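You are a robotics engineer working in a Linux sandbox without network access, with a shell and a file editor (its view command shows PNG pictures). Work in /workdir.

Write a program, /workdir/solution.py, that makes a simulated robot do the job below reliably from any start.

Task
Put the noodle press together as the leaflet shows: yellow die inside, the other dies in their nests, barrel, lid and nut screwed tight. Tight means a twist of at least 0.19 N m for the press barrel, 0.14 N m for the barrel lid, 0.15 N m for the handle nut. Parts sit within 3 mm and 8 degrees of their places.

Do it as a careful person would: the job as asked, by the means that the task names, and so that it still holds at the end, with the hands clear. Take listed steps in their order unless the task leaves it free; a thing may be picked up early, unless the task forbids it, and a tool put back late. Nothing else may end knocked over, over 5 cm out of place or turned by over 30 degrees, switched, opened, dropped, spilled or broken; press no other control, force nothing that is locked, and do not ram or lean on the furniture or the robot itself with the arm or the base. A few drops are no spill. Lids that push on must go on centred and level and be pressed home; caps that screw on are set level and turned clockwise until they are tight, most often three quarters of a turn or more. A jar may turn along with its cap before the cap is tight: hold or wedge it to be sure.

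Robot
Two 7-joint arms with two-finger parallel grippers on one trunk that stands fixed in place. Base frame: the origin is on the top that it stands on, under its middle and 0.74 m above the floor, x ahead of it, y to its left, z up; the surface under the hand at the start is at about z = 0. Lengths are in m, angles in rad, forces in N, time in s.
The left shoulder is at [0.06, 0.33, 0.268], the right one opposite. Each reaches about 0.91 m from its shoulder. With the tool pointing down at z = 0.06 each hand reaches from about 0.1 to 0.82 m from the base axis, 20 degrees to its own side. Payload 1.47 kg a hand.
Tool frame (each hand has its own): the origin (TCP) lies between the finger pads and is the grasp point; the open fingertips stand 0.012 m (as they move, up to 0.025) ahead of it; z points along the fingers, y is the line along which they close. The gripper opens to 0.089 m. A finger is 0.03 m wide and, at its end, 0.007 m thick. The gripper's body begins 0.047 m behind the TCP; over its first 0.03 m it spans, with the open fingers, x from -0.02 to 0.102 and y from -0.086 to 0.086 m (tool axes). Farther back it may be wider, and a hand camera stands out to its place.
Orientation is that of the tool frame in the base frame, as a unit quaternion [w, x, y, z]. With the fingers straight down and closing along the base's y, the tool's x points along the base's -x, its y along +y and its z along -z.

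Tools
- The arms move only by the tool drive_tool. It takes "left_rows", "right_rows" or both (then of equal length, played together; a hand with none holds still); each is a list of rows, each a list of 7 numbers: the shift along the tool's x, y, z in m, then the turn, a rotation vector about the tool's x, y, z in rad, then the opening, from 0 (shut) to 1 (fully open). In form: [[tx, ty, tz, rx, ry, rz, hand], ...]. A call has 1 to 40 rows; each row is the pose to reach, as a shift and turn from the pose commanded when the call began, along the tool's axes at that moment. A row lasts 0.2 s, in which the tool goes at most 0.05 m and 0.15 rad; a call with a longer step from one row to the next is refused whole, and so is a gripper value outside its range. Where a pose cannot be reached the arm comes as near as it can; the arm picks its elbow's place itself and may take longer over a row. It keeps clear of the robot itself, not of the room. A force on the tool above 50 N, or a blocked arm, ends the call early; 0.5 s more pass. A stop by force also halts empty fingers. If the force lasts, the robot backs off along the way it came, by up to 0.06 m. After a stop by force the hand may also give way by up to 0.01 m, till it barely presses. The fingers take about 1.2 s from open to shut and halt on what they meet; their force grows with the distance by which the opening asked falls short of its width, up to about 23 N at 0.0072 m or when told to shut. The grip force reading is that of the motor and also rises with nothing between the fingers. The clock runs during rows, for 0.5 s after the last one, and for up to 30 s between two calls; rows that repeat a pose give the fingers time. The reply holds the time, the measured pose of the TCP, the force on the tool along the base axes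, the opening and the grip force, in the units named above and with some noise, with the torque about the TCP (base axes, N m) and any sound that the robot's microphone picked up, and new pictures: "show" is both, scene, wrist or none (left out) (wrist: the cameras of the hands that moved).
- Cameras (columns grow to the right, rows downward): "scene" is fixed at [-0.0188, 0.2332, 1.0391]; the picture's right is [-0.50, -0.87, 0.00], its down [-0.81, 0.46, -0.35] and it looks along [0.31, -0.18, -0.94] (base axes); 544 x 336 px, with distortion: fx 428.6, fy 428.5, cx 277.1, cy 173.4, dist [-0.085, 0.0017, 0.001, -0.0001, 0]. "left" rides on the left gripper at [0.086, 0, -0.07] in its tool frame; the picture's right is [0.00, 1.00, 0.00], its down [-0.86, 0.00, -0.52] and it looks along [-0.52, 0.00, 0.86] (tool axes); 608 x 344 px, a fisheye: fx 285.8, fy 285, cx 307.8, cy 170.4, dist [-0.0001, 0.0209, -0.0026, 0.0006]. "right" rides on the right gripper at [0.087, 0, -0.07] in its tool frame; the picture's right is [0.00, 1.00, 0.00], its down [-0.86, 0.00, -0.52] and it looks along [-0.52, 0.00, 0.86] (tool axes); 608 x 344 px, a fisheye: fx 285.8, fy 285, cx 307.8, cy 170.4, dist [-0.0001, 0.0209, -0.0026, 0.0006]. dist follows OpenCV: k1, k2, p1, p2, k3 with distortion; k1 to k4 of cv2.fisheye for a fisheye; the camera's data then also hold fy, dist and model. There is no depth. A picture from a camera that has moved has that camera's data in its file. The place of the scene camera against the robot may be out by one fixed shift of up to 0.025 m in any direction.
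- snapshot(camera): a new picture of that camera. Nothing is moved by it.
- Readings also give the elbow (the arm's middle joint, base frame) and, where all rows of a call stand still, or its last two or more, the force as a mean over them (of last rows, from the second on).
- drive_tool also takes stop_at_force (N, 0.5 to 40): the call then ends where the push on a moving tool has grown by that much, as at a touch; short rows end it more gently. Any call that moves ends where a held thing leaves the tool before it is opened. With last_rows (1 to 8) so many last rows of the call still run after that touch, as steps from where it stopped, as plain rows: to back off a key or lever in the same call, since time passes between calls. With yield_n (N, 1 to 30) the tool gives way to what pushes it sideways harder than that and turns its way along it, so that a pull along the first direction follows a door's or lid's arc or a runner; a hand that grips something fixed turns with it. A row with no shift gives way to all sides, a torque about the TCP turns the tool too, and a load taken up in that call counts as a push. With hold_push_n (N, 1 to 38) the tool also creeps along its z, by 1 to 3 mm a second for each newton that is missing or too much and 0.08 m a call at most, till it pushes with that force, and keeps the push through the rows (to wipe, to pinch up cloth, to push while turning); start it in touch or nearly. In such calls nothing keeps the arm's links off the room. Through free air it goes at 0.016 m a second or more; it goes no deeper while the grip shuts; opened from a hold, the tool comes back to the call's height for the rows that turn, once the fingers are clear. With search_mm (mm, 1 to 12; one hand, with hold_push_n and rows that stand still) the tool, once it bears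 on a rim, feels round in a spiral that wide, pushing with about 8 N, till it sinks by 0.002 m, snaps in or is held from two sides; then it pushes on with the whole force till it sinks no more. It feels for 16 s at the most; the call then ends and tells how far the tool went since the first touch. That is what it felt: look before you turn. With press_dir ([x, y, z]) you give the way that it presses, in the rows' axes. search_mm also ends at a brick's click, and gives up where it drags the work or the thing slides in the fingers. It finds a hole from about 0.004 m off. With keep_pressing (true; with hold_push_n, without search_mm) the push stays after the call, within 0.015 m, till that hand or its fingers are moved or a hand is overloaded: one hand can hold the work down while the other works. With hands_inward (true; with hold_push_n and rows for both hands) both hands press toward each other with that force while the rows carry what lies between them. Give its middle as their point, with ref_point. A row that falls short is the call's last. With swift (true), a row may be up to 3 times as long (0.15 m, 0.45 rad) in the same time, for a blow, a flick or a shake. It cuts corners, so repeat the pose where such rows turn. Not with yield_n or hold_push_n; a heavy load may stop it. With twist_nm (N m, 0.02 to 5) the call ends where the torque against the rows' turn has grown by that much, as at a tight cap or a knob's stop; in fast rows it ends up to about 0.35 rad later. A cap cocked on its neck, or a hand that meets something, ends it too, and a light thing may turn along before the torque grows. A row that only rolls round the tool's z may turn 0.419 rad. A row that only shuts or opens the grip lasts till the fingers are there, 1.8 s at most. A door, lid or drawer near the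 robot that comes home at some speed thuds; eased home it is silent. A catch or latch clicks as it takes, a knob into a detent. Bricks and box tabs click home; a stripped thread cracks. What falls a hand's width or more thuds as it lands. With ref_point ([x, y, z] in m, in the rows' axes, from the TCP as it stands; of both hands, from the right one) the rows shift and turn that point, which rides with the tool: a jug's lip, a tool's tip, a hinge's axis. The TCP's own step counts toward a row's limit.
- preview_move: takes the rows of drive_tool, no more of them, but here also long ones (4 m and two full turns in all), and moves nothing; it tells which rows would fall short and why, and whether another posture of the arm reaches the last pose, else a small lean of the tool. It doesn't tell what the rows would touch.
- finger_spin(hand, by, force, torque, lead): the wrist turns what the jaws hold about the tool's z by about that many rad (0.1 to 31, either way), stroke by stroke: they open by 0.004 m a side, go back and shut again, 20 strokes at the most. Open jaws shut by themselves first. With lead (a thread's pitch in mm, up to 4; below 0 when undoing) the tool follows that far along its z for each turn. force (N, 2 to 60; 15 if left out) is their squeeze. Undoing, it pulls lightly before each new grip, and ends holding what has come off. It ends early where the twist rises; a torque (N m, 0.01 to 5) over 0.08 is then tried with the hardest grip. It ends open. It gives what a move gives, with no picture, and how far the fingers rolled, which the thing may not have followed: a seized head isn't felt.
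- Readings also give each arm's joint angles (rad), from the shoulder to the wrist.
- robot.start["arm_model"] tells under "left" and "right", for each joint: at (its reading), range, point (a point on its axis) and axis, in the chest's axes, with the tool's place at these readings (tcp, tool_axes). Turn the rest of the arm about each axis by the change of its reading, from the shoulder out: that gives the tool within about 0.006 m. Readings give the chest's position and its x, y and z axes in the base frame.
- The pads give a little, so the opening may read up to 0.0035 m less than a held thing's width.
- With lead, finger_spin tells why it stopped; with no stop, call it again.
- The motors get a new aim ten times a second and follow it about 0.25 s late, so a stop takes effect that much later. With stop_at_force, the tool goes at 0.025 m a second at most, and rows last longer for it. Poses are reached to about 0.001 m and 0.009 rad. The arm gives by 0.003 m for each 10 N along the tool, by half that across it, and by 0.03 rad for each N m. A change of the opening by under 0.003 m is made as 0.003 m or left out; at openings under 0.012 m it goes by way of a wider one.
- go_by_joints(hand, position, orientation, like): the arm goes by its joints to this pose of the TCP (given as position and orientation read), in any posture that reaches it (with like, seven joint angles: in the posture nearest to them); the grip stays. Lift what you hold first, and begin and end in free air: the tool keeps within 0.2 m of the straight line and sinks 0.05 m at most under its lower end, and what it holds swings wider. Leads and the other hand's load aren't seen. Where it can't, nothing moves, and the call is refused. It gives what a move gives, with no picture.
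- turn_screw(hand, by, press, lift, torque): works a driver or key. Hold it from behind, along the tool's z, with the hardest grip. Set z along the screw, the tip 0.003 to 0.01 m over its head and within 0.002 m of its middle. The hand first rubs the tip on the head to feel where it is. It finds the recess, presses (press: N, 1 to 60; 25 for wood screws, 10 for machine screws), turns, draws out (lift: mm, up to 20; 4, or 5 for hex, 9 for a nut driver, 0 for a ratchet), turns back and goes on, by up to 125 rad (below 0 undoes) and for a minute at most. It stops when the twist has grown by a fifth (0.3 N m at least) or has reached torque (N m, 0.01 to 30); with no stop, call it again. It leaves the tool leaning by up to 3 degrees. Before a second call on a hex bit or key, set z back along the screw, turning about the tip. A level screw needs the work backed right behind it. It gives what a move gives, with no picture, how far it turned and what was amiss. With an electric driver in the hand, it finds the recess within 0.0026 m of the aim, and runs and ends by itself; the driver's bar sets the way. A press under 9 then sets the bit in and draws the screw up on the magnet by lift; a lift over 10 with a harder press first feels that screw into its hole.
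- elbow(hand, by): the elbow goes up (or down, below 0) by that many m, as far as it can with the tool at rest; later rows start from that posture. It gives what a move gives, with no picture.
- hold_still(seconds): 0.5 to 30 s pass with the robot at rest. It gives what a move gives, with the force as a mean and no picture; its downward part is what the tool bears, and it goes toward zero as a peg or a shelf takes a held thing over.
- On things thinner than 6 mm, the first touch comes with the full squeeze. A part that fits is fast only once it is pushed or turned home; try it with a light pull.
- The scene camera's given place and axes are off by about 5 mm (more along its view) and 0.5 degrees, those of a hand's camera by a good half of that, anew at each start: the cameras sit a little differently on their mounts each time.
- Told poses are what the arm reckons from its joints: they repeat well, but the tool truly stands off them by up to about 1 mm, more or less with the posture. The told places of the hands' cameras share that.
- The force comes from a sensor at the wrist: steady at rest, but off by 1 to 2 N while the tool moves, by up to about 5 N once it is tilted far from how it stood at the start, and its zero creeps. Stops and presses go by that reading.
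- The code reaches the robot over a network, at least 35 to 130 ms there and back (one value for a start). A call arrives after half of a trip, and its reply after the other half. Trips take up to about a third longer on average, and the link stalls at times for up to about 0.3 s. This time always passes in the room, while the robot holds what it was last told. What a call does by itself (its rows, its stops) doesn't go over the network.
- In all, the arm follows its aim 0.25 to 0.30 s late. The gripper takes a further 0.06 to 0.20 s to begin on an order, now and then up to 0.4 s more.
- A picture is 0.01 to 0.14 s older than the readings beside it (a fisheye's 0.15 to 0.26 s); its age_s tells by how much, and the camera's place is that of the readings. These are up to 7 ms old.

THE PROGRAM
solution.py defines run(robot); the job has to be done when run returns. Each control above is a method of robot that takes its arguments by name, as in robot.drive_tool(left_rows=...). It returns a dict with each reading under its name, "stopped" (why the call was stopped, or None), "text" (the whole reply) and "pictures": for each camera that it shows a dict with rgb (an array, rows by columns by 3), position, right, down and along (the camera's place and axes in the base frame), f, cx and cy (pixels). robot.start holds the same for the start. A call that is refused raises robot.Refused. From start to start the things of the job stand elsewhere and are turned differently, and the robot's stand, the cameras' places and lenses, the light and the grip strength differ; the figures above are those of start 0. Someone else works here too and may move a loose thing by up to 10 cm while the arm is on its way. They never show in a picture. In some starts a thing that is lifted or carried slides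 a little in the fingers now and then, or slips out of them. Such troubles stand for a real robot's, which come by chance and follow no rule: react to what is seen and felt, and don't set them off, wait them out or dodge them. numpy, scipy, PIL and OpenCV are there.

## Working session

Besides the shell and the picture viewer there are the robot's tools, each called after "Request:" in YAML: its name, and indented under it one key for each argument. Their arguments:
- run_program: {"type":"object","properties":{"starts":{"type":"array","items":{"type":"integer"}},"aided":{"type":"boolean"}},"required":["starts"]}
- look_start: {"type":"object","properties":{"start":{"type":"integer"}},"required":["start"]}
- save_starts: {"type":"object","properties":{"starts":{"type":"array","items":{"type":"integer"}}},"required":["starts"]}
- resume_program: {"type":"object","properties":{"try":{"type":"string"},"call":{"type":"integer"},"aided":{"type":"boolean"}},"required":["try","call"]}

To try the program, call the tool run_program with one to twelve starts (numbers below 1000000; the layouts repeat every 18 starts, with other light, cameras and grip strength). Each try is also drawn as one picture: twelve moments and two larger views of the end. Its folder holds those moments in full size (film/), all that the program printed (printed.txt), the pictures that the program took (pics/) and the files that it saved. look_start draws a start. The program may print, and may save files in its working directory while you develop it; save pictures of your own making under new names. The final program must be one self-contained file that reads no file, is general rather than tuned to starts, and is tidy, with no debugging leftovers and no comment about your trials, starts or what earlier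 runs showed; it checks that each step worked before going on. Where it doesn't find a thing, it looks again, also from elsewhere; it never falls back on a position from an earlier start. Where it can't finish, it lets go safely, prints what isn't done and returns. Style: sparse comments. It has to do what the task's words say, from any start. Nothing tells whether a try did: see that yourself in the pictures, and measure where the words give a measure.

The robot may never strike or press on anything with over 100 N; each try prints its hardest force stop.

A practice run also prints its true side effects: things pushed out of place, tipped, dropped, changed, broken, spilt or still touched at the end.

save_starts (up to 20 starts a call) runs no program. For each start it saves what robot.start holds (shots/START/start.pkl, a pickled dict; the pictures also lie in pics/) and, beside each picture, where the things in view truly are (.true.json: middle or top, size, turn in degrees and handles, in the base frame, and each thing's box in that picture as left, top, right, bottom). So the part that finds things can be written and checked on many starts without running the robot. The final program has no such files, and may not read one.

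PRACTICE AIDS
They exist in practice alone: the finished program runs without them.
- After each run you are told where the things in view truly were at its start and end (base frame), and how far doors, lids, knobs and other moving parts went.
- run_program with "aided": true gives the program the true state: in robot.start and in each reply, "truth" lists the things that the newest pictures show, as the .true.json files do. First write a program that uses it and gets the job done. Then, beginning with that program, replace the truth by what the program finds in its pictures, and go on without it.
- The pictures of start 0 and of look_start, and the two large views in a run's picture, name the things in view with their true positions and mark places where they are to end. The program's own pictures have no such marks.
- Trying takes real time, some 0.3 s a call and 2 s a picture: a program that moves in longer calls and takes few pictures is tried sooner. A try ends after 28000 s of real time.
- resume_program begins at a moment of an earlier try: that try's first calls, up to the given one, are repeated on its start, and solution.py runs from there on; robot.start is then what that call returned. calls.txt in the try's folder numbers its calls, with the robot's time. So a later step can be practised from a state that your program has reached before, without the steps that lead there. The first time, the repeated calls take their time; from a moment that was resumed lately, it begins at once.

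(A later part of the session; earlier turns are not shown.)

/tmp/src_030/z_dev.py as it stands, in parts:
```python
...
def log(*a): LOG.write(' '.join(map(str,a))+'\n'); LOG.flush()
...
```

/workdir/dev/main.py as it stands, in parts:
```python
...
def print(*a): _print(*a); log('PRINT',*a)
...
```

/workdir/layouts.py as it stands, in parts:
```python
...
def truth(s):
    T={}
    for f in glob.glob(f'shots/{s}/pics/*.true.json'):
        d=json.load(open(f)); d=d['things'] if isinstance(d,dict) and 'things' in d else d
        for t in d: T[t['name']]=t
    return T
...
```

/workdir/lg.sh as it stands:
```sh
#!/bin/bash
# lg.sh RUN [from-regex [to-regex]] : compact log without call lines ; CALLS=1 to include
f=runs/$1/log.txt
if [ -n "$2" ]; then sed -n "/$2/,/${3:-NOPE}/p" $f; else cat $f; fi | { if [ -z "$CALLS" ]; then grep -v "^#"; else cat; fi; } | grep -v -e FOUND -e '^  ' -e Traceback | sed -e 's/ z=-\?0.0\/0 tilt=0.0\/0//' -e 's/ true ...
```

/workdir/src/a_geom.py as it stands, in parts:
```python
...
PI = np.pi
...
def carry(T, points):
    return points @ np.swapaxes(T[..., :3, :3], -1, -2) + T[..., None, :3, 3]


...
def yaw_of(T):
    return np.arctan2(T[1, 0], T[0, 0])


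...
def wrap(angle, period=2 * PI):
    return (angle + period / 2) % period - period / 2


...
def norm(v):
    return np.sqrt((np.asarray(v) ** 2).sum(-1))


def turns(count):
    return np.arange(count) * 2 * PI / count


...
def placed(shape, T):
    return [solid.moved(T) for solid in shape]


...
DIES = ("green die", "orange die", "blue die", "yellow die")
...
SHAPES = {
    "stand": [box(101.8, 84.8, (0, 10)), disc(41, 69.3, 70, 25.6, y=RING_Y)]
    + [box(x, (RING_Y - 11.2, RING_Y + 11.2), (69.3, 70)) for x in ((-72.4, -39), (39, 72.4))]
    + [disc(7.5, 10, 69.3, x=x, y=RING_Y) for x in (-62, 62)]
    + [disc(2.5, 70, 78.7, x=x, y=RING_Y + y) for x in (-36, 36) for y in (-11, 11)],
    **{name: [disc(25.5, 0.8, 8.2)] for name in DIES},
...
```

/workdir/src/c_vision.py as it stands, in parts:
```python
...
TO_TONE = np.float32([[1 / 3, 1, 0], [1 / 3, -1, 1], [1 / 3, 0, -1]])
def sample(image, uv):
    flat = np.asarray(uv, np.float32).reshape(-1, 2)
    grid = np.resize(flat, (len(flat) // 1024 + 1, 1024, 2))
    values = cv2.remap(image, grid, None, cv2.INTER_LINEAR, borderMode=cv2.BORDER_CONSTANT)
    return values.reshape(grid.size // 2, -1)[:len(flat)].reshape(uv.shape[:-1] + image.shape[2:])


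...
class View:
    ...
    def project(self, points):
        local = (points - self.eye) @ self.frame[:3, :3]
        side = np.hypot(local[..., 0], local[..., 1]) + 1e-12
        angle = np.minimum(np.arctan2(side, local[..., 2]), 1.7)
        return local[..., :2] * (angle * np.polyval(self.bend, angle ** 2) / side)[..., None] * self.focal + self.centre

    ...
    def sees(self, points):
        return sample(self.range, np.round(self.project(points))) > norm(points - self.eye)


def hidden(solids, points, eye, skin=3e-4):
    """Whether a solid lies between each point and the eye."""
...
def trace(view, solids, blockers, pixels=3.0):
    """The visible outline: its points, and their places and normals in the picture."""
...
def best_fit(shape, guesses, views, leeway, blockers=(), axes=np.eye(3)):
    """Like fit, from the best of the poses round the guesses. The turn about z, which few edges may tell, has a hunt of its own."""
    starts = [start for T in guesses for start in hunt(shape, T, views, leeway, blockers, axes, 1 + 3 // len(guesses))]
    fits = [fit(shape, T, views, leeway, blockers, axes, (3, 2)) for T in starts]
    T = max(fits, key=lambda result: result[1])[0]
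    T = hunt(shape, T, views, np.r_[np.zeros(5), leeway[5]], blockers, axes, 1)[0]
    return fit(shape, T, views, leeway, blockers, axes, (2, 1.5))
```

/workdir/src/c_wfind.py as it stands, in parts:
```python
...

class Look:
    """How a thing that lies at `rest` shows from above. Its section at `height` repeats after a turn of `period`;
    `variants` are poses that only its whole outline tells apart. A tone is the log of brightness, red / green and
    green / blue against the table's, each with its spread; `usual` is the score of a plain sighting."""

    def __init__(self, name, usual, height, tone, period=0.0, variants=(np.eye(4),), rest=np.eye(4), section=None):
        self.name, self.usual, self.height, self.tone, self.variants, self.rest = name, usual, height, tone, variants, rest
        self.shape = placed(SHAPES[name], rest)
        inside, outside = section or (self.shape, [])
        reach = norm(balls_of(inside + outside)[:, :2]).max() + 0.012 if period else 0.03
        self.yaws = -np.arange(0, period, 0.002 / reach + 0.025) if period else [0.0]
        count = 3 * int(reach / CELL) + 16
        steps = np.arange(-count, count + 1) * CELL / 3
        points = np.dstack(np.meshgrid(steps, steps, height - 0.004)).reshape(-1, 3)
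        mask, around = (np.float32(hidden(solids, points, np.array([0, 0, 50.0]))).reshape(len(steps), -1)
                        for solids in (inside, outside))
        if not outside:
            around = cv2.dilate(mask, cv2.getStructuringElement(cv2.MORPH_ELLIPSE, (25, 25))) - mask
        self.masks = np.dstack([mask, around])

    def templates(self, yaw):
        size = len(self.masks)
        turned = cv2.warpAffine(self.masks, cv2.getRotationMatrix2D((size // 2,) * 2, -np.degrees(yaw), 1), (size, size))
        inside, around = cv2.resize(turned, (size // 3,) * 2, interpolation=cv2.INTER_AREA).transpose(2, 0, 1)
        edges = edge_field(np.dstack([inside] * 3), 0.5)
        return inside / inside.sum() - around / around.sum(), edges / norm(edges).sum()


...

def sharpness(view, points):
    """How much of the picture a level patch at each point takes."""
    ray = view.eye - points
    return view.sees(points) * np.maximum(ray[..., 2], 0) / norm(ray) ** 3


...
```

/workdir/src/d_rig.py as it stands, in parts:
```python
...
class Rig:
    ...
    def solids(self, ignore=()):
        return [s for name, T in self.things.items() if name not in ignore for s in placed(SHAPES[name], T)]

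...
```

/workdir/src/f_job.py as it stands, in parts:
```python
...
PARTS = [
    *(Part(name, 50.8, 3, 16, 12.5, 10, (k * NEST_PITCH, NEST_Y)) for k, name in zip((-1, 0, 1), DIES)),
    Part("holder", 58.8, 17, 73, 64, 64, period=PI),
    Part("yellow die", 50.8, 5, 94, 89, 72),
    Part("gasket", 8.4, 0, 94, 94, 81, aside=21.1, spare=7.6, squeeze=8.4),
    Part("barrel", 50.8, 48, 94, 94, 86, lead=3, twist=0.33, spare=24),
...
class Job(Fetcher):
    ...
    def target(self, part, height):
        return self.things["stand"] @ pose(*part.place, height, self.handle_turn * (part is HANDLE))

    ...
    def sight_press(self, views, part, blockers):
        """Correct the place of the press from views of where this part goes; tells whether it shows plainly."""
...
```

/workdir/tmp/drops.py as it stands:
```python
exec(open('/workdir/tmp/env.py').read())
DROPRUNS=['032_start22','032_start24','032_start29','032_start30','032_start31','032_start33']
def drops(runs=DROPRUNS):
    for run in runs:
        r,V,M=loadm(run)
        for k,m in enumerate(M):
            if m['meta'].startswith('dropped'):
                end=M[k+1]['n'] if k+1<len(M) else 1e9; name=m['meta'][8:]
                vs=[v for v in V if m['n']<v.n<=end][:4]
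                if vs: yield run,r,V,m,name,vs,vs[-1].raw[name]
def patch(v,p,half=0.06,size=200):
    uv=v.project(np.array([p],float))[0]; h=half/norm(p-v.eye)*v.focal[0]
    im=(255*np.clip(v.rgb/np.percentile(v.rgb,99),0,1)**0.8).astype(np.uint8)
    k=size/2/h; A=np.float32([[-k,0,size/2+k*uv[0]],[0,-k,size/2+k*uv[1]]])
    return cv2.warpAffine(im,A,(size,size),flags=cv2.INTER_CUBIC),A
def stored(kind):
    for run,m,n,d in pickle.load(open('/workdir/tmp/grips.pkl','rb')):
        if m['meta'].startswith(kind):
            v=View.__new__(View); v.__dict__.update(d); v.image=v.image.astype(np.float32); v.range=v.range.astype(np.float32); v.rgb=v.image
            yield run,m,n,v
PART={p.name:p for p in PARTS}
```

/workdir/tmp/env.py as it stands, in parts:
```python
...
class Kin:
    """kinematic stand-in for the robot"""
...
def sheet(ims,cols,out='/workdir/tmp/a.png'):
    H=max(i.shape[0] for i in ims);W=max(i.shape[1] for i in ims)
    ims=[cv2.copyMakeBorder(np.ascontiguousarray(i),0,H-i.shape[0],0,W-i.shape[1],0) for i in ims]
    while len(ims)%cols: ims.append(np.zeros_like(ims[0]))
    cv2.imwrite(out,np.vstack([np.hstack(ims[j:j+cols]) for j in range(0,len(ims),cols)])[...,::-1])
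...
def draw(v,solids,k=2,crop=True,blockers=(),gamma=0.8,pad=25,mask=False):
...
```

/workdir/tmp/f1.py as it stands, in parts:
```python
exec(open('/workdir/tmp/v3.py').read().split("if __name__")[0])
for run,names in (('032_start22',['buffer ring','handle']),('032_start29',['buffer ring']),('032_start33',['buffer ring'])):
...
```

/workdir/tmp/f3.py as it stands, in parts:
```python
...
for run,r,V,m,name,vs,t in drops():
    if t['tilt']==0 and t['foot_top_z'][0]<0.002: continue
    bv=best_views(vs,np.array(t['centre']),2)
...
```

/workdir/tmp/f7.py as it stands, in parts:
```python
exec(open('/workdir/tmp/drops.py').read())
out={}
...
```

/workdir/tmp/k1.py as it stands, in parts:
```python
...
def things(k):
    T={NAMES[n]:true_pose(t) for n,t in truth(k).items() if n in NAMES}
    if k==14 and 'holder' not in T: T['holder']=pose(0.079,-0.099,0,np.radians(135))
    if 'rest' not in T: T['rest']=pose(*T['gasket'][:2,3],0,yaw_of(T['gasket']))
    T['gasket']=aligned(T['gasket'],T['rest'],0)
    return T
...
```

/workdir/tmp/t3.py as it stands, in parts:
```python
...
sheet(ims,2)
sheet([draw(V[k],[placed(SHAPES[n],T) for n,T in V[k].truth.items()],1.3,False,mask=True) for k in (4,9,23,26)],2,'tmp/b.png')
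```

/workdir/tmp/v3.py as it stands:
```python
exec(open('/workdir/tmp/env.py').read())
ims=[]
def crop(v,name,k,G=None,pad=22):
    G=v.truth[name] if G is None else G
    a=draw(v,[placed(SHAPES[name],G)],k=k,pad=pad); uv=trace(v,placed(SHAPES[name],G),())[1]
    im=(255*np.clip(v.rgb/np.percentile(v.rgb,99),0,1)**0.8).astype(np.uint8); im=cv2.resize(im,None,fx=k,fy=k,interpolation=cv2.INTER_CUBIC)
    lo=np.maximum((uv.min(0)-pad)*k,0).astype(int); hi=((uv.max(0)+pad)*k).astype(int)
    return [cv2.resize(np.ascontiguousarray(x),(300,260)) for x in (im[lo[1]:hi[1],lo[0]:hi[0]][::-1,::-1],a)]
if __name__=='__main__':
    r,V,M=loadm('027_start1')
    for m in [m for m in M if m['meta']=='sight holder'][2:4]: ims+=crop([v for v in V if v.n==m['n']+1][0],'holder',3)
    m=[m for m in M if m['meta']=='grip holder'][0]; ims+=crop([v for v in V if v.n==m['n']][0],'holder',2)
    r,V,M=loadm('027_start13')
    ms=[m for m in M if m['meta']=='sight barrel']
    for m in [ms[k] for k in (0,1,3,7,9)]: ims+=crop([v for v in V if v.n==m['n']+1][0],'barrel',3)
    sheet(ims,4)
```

```bash
cd /workdir && cp -r src /tmp/src_032 && python - <<'E'
import re
p='src/c_wfind.py'; s=open(p).read()
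a=s.index('class Look:'); b=s.index('def sharpness')
new='''# The log of brightness, red / green and green / blue against the table's, each with its spread.
STEEL = (0, 0.7), (-0.13, 0.08), (-0.22, 0.11)
TONES = {
    "table": ((0, 0.6), (0, 0.07), (0, 0.1)),
    "leaflet": ((0.3, 0.5), (-0.12, 0.1), (-0.2, 0.1)),
    "stand": ((-0.6, 0.6), (0.62, 0.25), (-0.18, 0.15)),
    "green die": ((-0.3, 0.6), (-0.6, 0.25), (0.2, 0.25)),
    "orange die": ((-0.25, 0.6), (0.41, 0.13), (0.4, 0.25)),
    "blue die": ((-0.25, 0.6), (-0.53, 0.2), (-0.7, 0.2)),
    "yellow die": ((-0.15, 0.6), (0.05, 0.12), (0.85, 0.4)),
    "gasket": ((-0.55, 0.6), (0.48, 0.18), (0, 0.13)),
    "holder": STEEL, "barrel": STEEL, "plunger": STEEL, "lid": STEEL,
    "buffer ring": ((-1.2, 0.4), (-0.07, 0.1), (-0.14, 0.14)),
    "handle": ((-0.33, 0.4), (0.14, 0.07), (0.14, 0.1)),
    "nut": ((-0.9, 0.4), (-0.12, 0.1), (-0.2, 0.13)),
}


def likeness(image, name):
    middle, spread = np.float32(TONES[name]).T
    return np.exp((np.log((image + 0.1) / 1.1) @ TO_TONE - middle) ** 2 @ (-0.5 / spread ** 2))


def tint(name, T, views, blockers):
    """The share of a thing's outline that has its colour beside it."""
    shares = [np.zeros(5)]
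    for view in views:
        _, uv, normals = trace(view, placed(SHAPES[name], T), blockers)
        shares.append(likeness(sample(view.image, uv[:, None] + normals[:, None] * [[-1.5], [1.5]]), name).max(1))
    return np.concatenate(shares).mean()


'''
open('tmp/new_tones.py','w').write(new)
E
cat > tmp/f8.py <<'E'
exec(open('/workdir/tmp/drops.py').read()); exec(open('tmp/new_tones.py').read())
job=Job(Kin(0)); pos={}; neg={}
for run,m,n,v in stored('check'):
    k=[p.name for p in PARTS].index(n)
    for p,store in ((PARTS[k],pos),)+(((PARTS[k+1],neg),) if k<11 else ()):
        job.things={a:b.copy() for a,b in m['things'].items()}; job.press=list(m['press'])
        if store is neg:
            if n not in job.press: job.press.append(n)
            h=p.stop if p.lead else p.home
        else: h=job.things[n][2,3]
        if 'handle' in job.things and n in('handle','nut'): job.handle_turn=wrap(yaw_of(job.things['handle'])-yaw_of(job.things['stand']),PI)
        if store is neg and p.name in DIES[:3]+('holder',): continue
        if store is pos and p.lead:
            z=v.raw[n]['foot_top_z'][0]; h=p.home if z<(p.home+p.stop)/2 else p.stop
        ok=job.sight_press([v],p,placed(p.shape,job.target(p,h))); tg=job.target(p,h); bl=job.solids([p.name])
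        T,s=best_fit(p.shape,[tg],[v],(0.0015,0.0015,0,0,0,0.04),bl); t=tint(p.name,T,[v],bl)
        if store is pos:
            tr=v.raw[n]
            if tr['tilt']>2 or abs(tr['foot_top_z'][0]-h)>0.004 or norm((tr['centre']-tg[:3,3])[:2])>0.004: print('not in place',run,n,tr['foot_top_z'],tr['tilt'],round(s,2),round(t,2)); continue
        store.setdefault(p.name,[]).append((s,t,s*np.sqrt(t),norm((T-tg)[:2,3])*1000))
for p in PARTS:
    a=np.array(pos[p.name]); b=np.array(neg.get(p.name,[(0,0,0,0)]))
    print(f'{p.name[:7]:8}',len(a),'pos min',a[:,:3].min(0).round(2),'med',np.median(a[:,:3],0).round(2),'off',a[:,3].max().round(1),'neg max',b[:,:3].max(0).round(2),'med',np.median(b[:,:3],0).round(2))
E
OMP_NUM_THREADS=1 python tmp/f8.py
```

```text
not in place 030_start3 blue die [0.01, 0.019] 0 0.8 0.45
not in place 030_start3 gasket [0.077, 0.107] 21 0.4 0.15
not in place 031_start14 gasket [0.079, 0.104] 19 0.27 0.08
not in place 031_start15 gasket [0.077, 0.106] 20 0.45 0.25
not in place 031_start3 blue die [0.01, 0.019] 0 0.8 0.45
green d  19 pos min [0.68 0.62 0.55] med [0.78 0.81 0.68] off 3.1 neg max [0 0 0] med [0. 0. 0.]
orange   18 pos min [0.65 0.39 0.51] med [0.78 0.73 0.64] off 2.1 neg max [0 0 0] med [0. 0. 0.]
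blue di  17 pos min [0.69 0.5  0.54] med [0.79 0.69 0.63] off 3.0 neg max [0 0 0] med [0. 0. 0.]
holder   19 pos min [0.4  0.51 0.31] med [0.49 0.65 0.41] off 1.2 neg max [0 0 0] med [0. 0. 0.]
yellow   14 pos min [0.27 0.16 0.11] med [0.46 0.27 0.23] off 4.5 neg max [0.58 0.01 0.05] med [0.38 0.01 0.04]
gasket   12 pos min [0.36 0.05 0.09] med [0.49 0.15 0.19] off 1.5 neg max [0.33 0.02 0.04] med [0.28 0.   0.01]
barrel   42 pos min [0.38 0.49 0.28] med [0.58 0.6  0.45] off 1.7 neg max [0.28 0.37 0.14] med [0.21 0.23 0.1 ]
plunger  12 pos min [0.42 0.67 0.35] med [0.5  0.75 0.43] off 2.0 neg max [0.26 0.44 0.13] med [0.14 0.21 0.07]
lid      36 pos min [0.48 0.52 0.36] med [0.59 0.62 0.46] off 1.7 neg max [0.41 0.46 0.26] med [0.33 0.37 0.2 ]
buffer   12 pos min [0.63 0.52 0.5 ] med [0.71 0.69 0.59] off 1.9 neg max [0.31 0.23 0.11] med [0.22 0.11 0.07]
handle   11 pos min [0.55 0.51 0.42] med [0.64 0.62 0.5 ] off 1.1 neg max [0.27 0.07 0.06] med [0.23 0.03 0.04]
nut      33 pos min [0.46 0.31 0.29] med [0.64 0.51 0.45] off 1.2 neg max [0.31 0.06 0.06] med [0.26 0.03 0.05]
```

```bash
cd /workdir && python - <<'E'
s=open('tmp/new_tones.py').read()
a=s.index('def tint')
s=s[:a]+'''def filling(solid):
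    """Points all through a solid, about 3 mm apart."""
    half = solid.half + (solid.radius, solid.radius, 0)
    points = np.random.default_rng(0).uniform(-half, half, (int(half.prod() / 0.0015 ** 3), 3))
    if solid.radius:
        points = points[(solid.bore < norm(points[:, :2])) & (norm(points[:, :2]) < solid.radius)]
    return carry(solid.frame, points)


def tint(name, T, views, blockers):
    """How much of what shows of a thing has its colour."""
    points, shares = carry(T, np.vstack([filling(solid) for solid in SHAPES[name]])), [np.zeros(3)]
    for view in views:
        seen = points[view.sees(points) & ~hidden(blockers, points, view.eye)]
        shares.append(likeness(sample(view.image, view.project(seen)), name))
    return np.concatenate(shares).mean()


'''
open('tmp/new_tones.py','w').write(s)
E
sed -i "s/print('not in place',run,n,tr\['foot_top_z'\],tr\['tilt'\],/print('not in place',run,n,(tr['centre']-tg[:3,3]).round(4),tr['tilt'],/" tmp/f8.py; OMP_NUM_THREADS=1 python tmp/f8.py 2>&1 | tail -20
```

```text
not in place 030_start3 blue die [0.003 0.003 0.005] 0 0.8 0.71
not in place 030_start3 gasket [-0.     0.002  0.011] 21 0.4 0.08
not in place 031_start14 gasket [-0.001  0.002  0.01 ] 19 0.27 0.03
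not in place 031_start15 gasket [-0.001 -0.003  0.011] 20 0.45 0.1
not in place 031_start3 blue die [0.003 0.003 0.005] 0 0.8 0.7
green d  19 pos min [0.68 0.65 0.56] med [0.78 0.82 0.7 ] off 3.1 neg max [0 0 0] med [0. 0. 0.]
orange   18 pos min [0.65 0.56 0.57] med [0.78 0.8  0.7 ] off 2.1 neg max [0 0 0] med [0. 0. 0.]
blue di  17 pos min [0.69 0.75 0.63] med [0.79 0.87 0.73] off 3.0 neg max [0 0 0] med [0. 0. 0.]
holder   19 pos min [0.4  0.42 0.28] med [0.49 0.54 0.37] off 1.2 neg max [0 0 0] med [0. 0. 0.]
yellow   14 pos min [0.27 0.26 0.17] med [0.46 0.53 0.35] off 4.5 neg max [0.58 0.01 0.04] med [0.38 0.   0.03]
gasket   12 pos min [0.36 0.03 0.07] med [0.49 0.11 0.16] off 1.5 neg max [0.33 0.01 0.03] med [0.28 0.   0.01]
barrel   42 pos min [0.38 0.15 0.16] med [0.58 0.2  0.25] off 1.7 neg max [0.28 0.17 0.1 ] med [0.21 0.08 0.07]
plunger  12 pos min [0.42 0.57 0.33] med [0.5  0.67 0.4 ] off 2.0 neg max [0.26 0.3  0.11] med [0.14 0.13 0.05]
lid      36 pos min [0.48 0.29 0.29] med [0.59 0.75 0.49] off 1.7 neg max [0.41 0.5  0.26] med [0.33 0.4  0.21]
buffer   12 pos min [0.63 0.51 0.51] med [0.71 0.71 0.6 ] off 1.9 neg max [0.31 0.14 0.08] med [0.22 0.04 0.04]
handle   11 pos min [0.55 0.42 0.38] med [0.64 0.86 0.59] off 1.1 neg max [0.27 0.07 0.06] med [0.23 0.03 0.04]
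nut      33 pos min [0.46 0.36 0.32] med [0.64 0.72 0.53] off 1.2 neg max [0.31 0.04 0.06] med [0.26 0.02 0.03]
```

```bash
cd /workdir && ./lg.sh 031_start3 '== green' '== holder' | grep -e PRESS -e CHECK -e === -e GRIP | cut -c1-130; cat > tmp/f9.py <<'E'
exec(open('/workdir/tmp/v3.py').read().split("if __name__")[0]); exec(open('/workdir/tmp/drops.py').read())
for run,m,n,v in stored('check'):
    if n=='gasket' and len(ims)<12: ims.append(patch(v,np.array(v.raw[n]['centre']),0.04,250)[0])
for run,m,n,v in stored('check'):
    if n=='blue die' and run=='031_start3':
        x=draw(v,[placed(SHAPES['stand'],v.truth['stand']),placed(SHAPES[n],v.truth[n])],k=1,crop=False); cv2.imwrite('tmp/b.png',x[...,::-1])
sheet(ims,6)
E
OMP_NUM_THREADS=1 python tmp/f9.py
```

```text
===== green die call 68 cpu 39
GRIP green die err=[0.2,-1.0] z=52.4/52 tilt=0.5/0 yaw=-50/146 s=0.64 ch [0.3] free s=0.76 [1.1,-1.8,-0.4] slide [0.0,-0.0,-0.0]
PRESS err=[-0.4,-1.4] yaw=-162/-162 s=0.62 change [0.7,-1.1]
PRESS err=[-0.9,0.2] yaw=-162/-162 s=0.59 change [-0.7,1.8]
CHECK green die err=[-0.1,-0.7] z=10.0/10 tilt=0.0/0 yaw=-162/147 s=0.78 off [-1.7,0.2]
===== orange die call 92 cpu 41
GRIP orange die err=[-0.7,0.0] z=52.3/52 tilt=0.4/0 yaw=-116/-38 s=0.65 ch [0.9] free s=0.69 [1.7,-1.2,0.3] slide [1.0,-1.0,1.0]
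PRESS err=[-0.4,-0.5] yaw=-162/-162 s=0.49 change [0.5,-0.8]
PRESS err=[-0.8,-0.2] yaw=-162/-162 s=0.60 change [-0.4,0.3]
CHECK orange die err=[-0.9,-0.2] z=10.0/10 tilt=0.0/0 yaw=-163/-38 s=0.77 off [-0.4,0.3]
===== blue die call 125 cpu 46
GRIP blue die err=[-2.8,-0.2] z=52.7/52 tilt=0.3/0 yaw=-120/155 s=0.55 ch [-1.2] free s=0.69 [-0.1,-1.6,-0.5] slide [-0.0,-1.0,0.0
PRESS err=[-1.7,-1.2] yaw=-163/-162 s=0.51 change [-0.6,-0.1]
PRESS err=[-2.3,-0.8] yaw=-162/-162 s=0.69 change [-0.8,-0.3]
CHECK blue die err=[-2.6,-1.0] z=10.0/10 tilt=0.0/0 yaw=-160/155 s=0.80 off [0.7,2.1]
===== holder call 150 cpu 48
```

View /workdir/tmp/a.png

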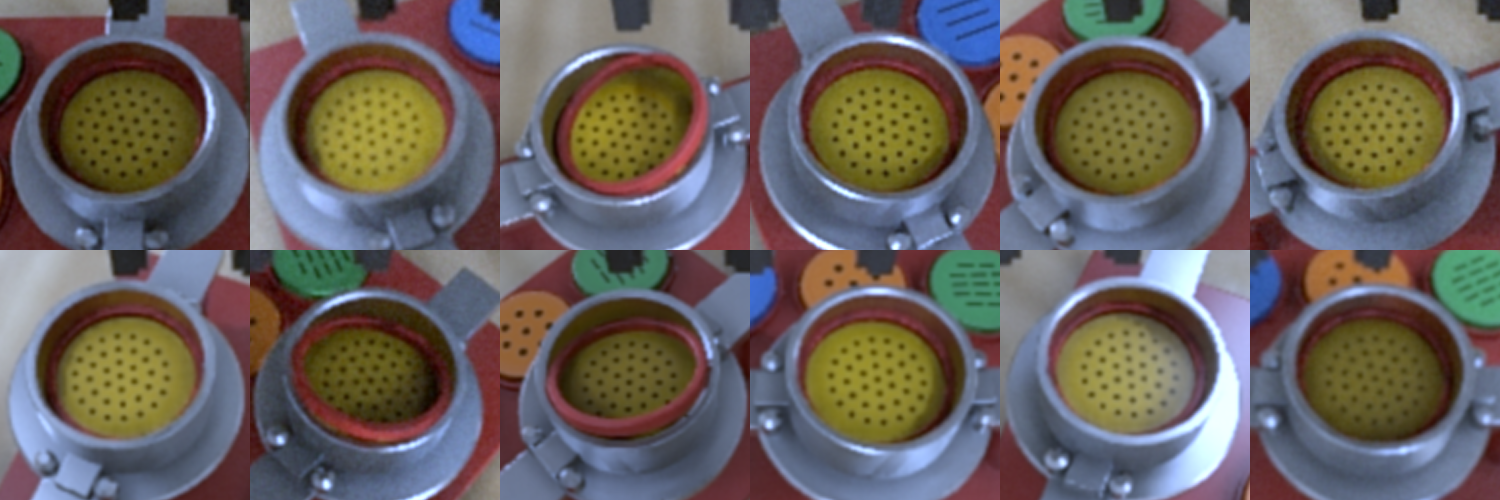

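```bash
cd /workdir && cat >> tmp/new_tones.py <<'E'
def lk(px,name): return np.maximum(likeness(px,name),likeness(2.3*px,name))
def tint(name, T, views, blockers):
    points, shares, s2 = carry(T, np.vstack([filling(solid) for solid in SHAPES[name]])), [np.zeros(3)], [np.zeros(3)]
    for view in views:
        seen = points[view.sees(points) & ~hidden(blockers, points, view.eye)]
        shares.append(lk(sample(view.image, view.project(seen)), name))
        _, uv, normals = trace(view, placed(SHAPES[name], T), blockers)
        s2.append(lk(sample(view.image, uv[:, None] + normals[:, None] * [[-1.5], [1.5]]), name).max(1))
    return np.concatenate(shares).mean(),np.concatenate(s2).mean()
E
sed -e "s/round(t,2))/np.round(t,2))/" -e "s/(s,t,s\*np.sqrt(t),norm((T-tg)\[:2,3\])\*1000)/(s,*t,*(s*np.sqrt(t)))/" -e "s/\[:,:3\]//g" -e "s/,'off',a\[:,3\].max().round(1)//" -e "s/,'med',np.median(b,0).round(2)//" tmp/f8.py > tmp/f8b.py; OMP_NUM_THREADS=1 python tmp/f8b.py 2>&1 | tail -20
```

```text
not in place 030_start3 blue die [0.003 0.003 0.005] 0 0.8 [0.72 0.48]
not in place 030_start3 gasket [-0.     0.002  0.011] 21 0.4 [0.09 0.15]
not in place 031_start14 gasket [-0.001  0.002  0.01 ] 19 0.27 [0.03 0.08]
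not in place 031_start15 gasket [-0.001 -0.003  0.011] 20 0.45 [0.11 0.25]
not in place 031_start3 blue die [0.003 0.003 0.005] 0 0.8 [0.71 0.48]
green d  19 pos min [0.68 0.65 0.67 0.57 0.57] med [0.78 0.83 0.86 0.7  0.71] neg max [0 0 0 0]
orange   18 pos min [0.65 0.56 0.4  0.58 0.52] med [0.78 0.82 0.75 0.71 0.65] neg max [0 0 0 0]
blue di  17 pos min [0.69 0.75 0.52 0.63 0.57] med [0.79 0.88 0.73 0.74 0.65] neg max [0 0 0 0]
holder   19 pos min [0.4  0.5  0.62 0.32 0.35] med [0.49 0.65 0.76 0.4  0.44] neg max [0 0 0 0]
yellow   14 pos min [0.27 0.28 0.41 0.22 0.18] med [0.46 0.75 0.67 0.38 0.35] neg max [0.58 0.01 0.02 0.05 0.06]
gasket   12 pos min [0.36 0.04 0.06 0.07 0.1 ] med [0.49 0.11 0.16 0.16 0.2 ] neg max [0.33 0.01 0.02 0.03 0.04]
barrel   42 pos min [0.38 0.16 0.5  0.16 0.28] med [0.58 0.21 0.63 0.26 0.46] neg max [0.28 0.17 0.37 0.1  0.14]
plunger  12 pos min [0.42 0.69 0.79 0.35 0.37] med [0.5  0.8  0.87 0.45 0.47] neg max [0.26 0.43 0.46 0.12 0.14]
lid      36 pos min [0.48 0.29 0.55 0.29 0.37] med [0.59 0.76 0.63 0.49 0.47] neg max [0.41 0.57 0.49 0.31 0.27]
buffer   12 pos min [0.63 0.53 0.57 0.51 0.51] med [0.71 0.75 0.75 0.61 0.6 ] neg max [0.31 0.14 0.24 0.08 0.11]
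handle   11 pos min [0.55 0.42 0.52 0.38 0.42] med [0.64 0.86 0.63 0.59 0.5 ] neg max [0.27 0.07 0.08 0.06 0.06]
nut      33 pos min [0.46 0.37 0.34 0.33 0.3 ] med [0.64 0.74 0.53 0.53 0.46] neg max [0.31 0.04 0.06 0.06 0.06]
```

```bash
cd /workdir && cat > tmp/f10.py <<'E'
exec(open('/workdir/tmp/drops.py').read()); exec(open('tmp/new_tones.py').read())
for run,m,n,v in stored('check'):
    if n=='gasket' and v.raw[n]['tilt']<2:
        T=v.truth[n]; bl=placed(SHAPES['holder'],v.truth['holder'])
        a=turns(60); P=carry(T,np.c_[0.024*np.cos(a),0.024*np.sin(a),0.004+0*a]); P=P[~hidden(bl,P,v.eye)]
        px=sample(v.image,v.project(P)[:,None]+np.array([(0,0),(0,1.5),(0,-1.5),(1.5,0),(-1.5,0)])); t=np.log((px+0.1)/1.1)@TO_TONE; t=t[np.arange(len(t)),t[...,1].argmax(1)]
        print(run,np.median(t,0).round(2),end='; ')
E
OMP_NUM_THREADS=1 python tmp/f10.py
```

```text
030_start0 [-1.55  0.94  0.11]; 030_start2 [-0.92  0.77  0.04]; 030_start4 [-1.08  0.8   0.06]; 030_start5 [-1.26  0.7   0.24]; 030_start6 [-1.31  0.82  0.1 ]; 031_start1 [-1.21  0.71  0.09]; 031_start17 [-0.92  0.72  0.02]; 031_start3 [-0.7   0.55 -0.15]; 031_start9 [-1.39  0.73  0.16]; 028_start11 [-1.05  0.79  0.03]; 028_start12 [-1.28  0.79  0.11]; 028_start13 [-1.4   0.7   0.09]; 
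```

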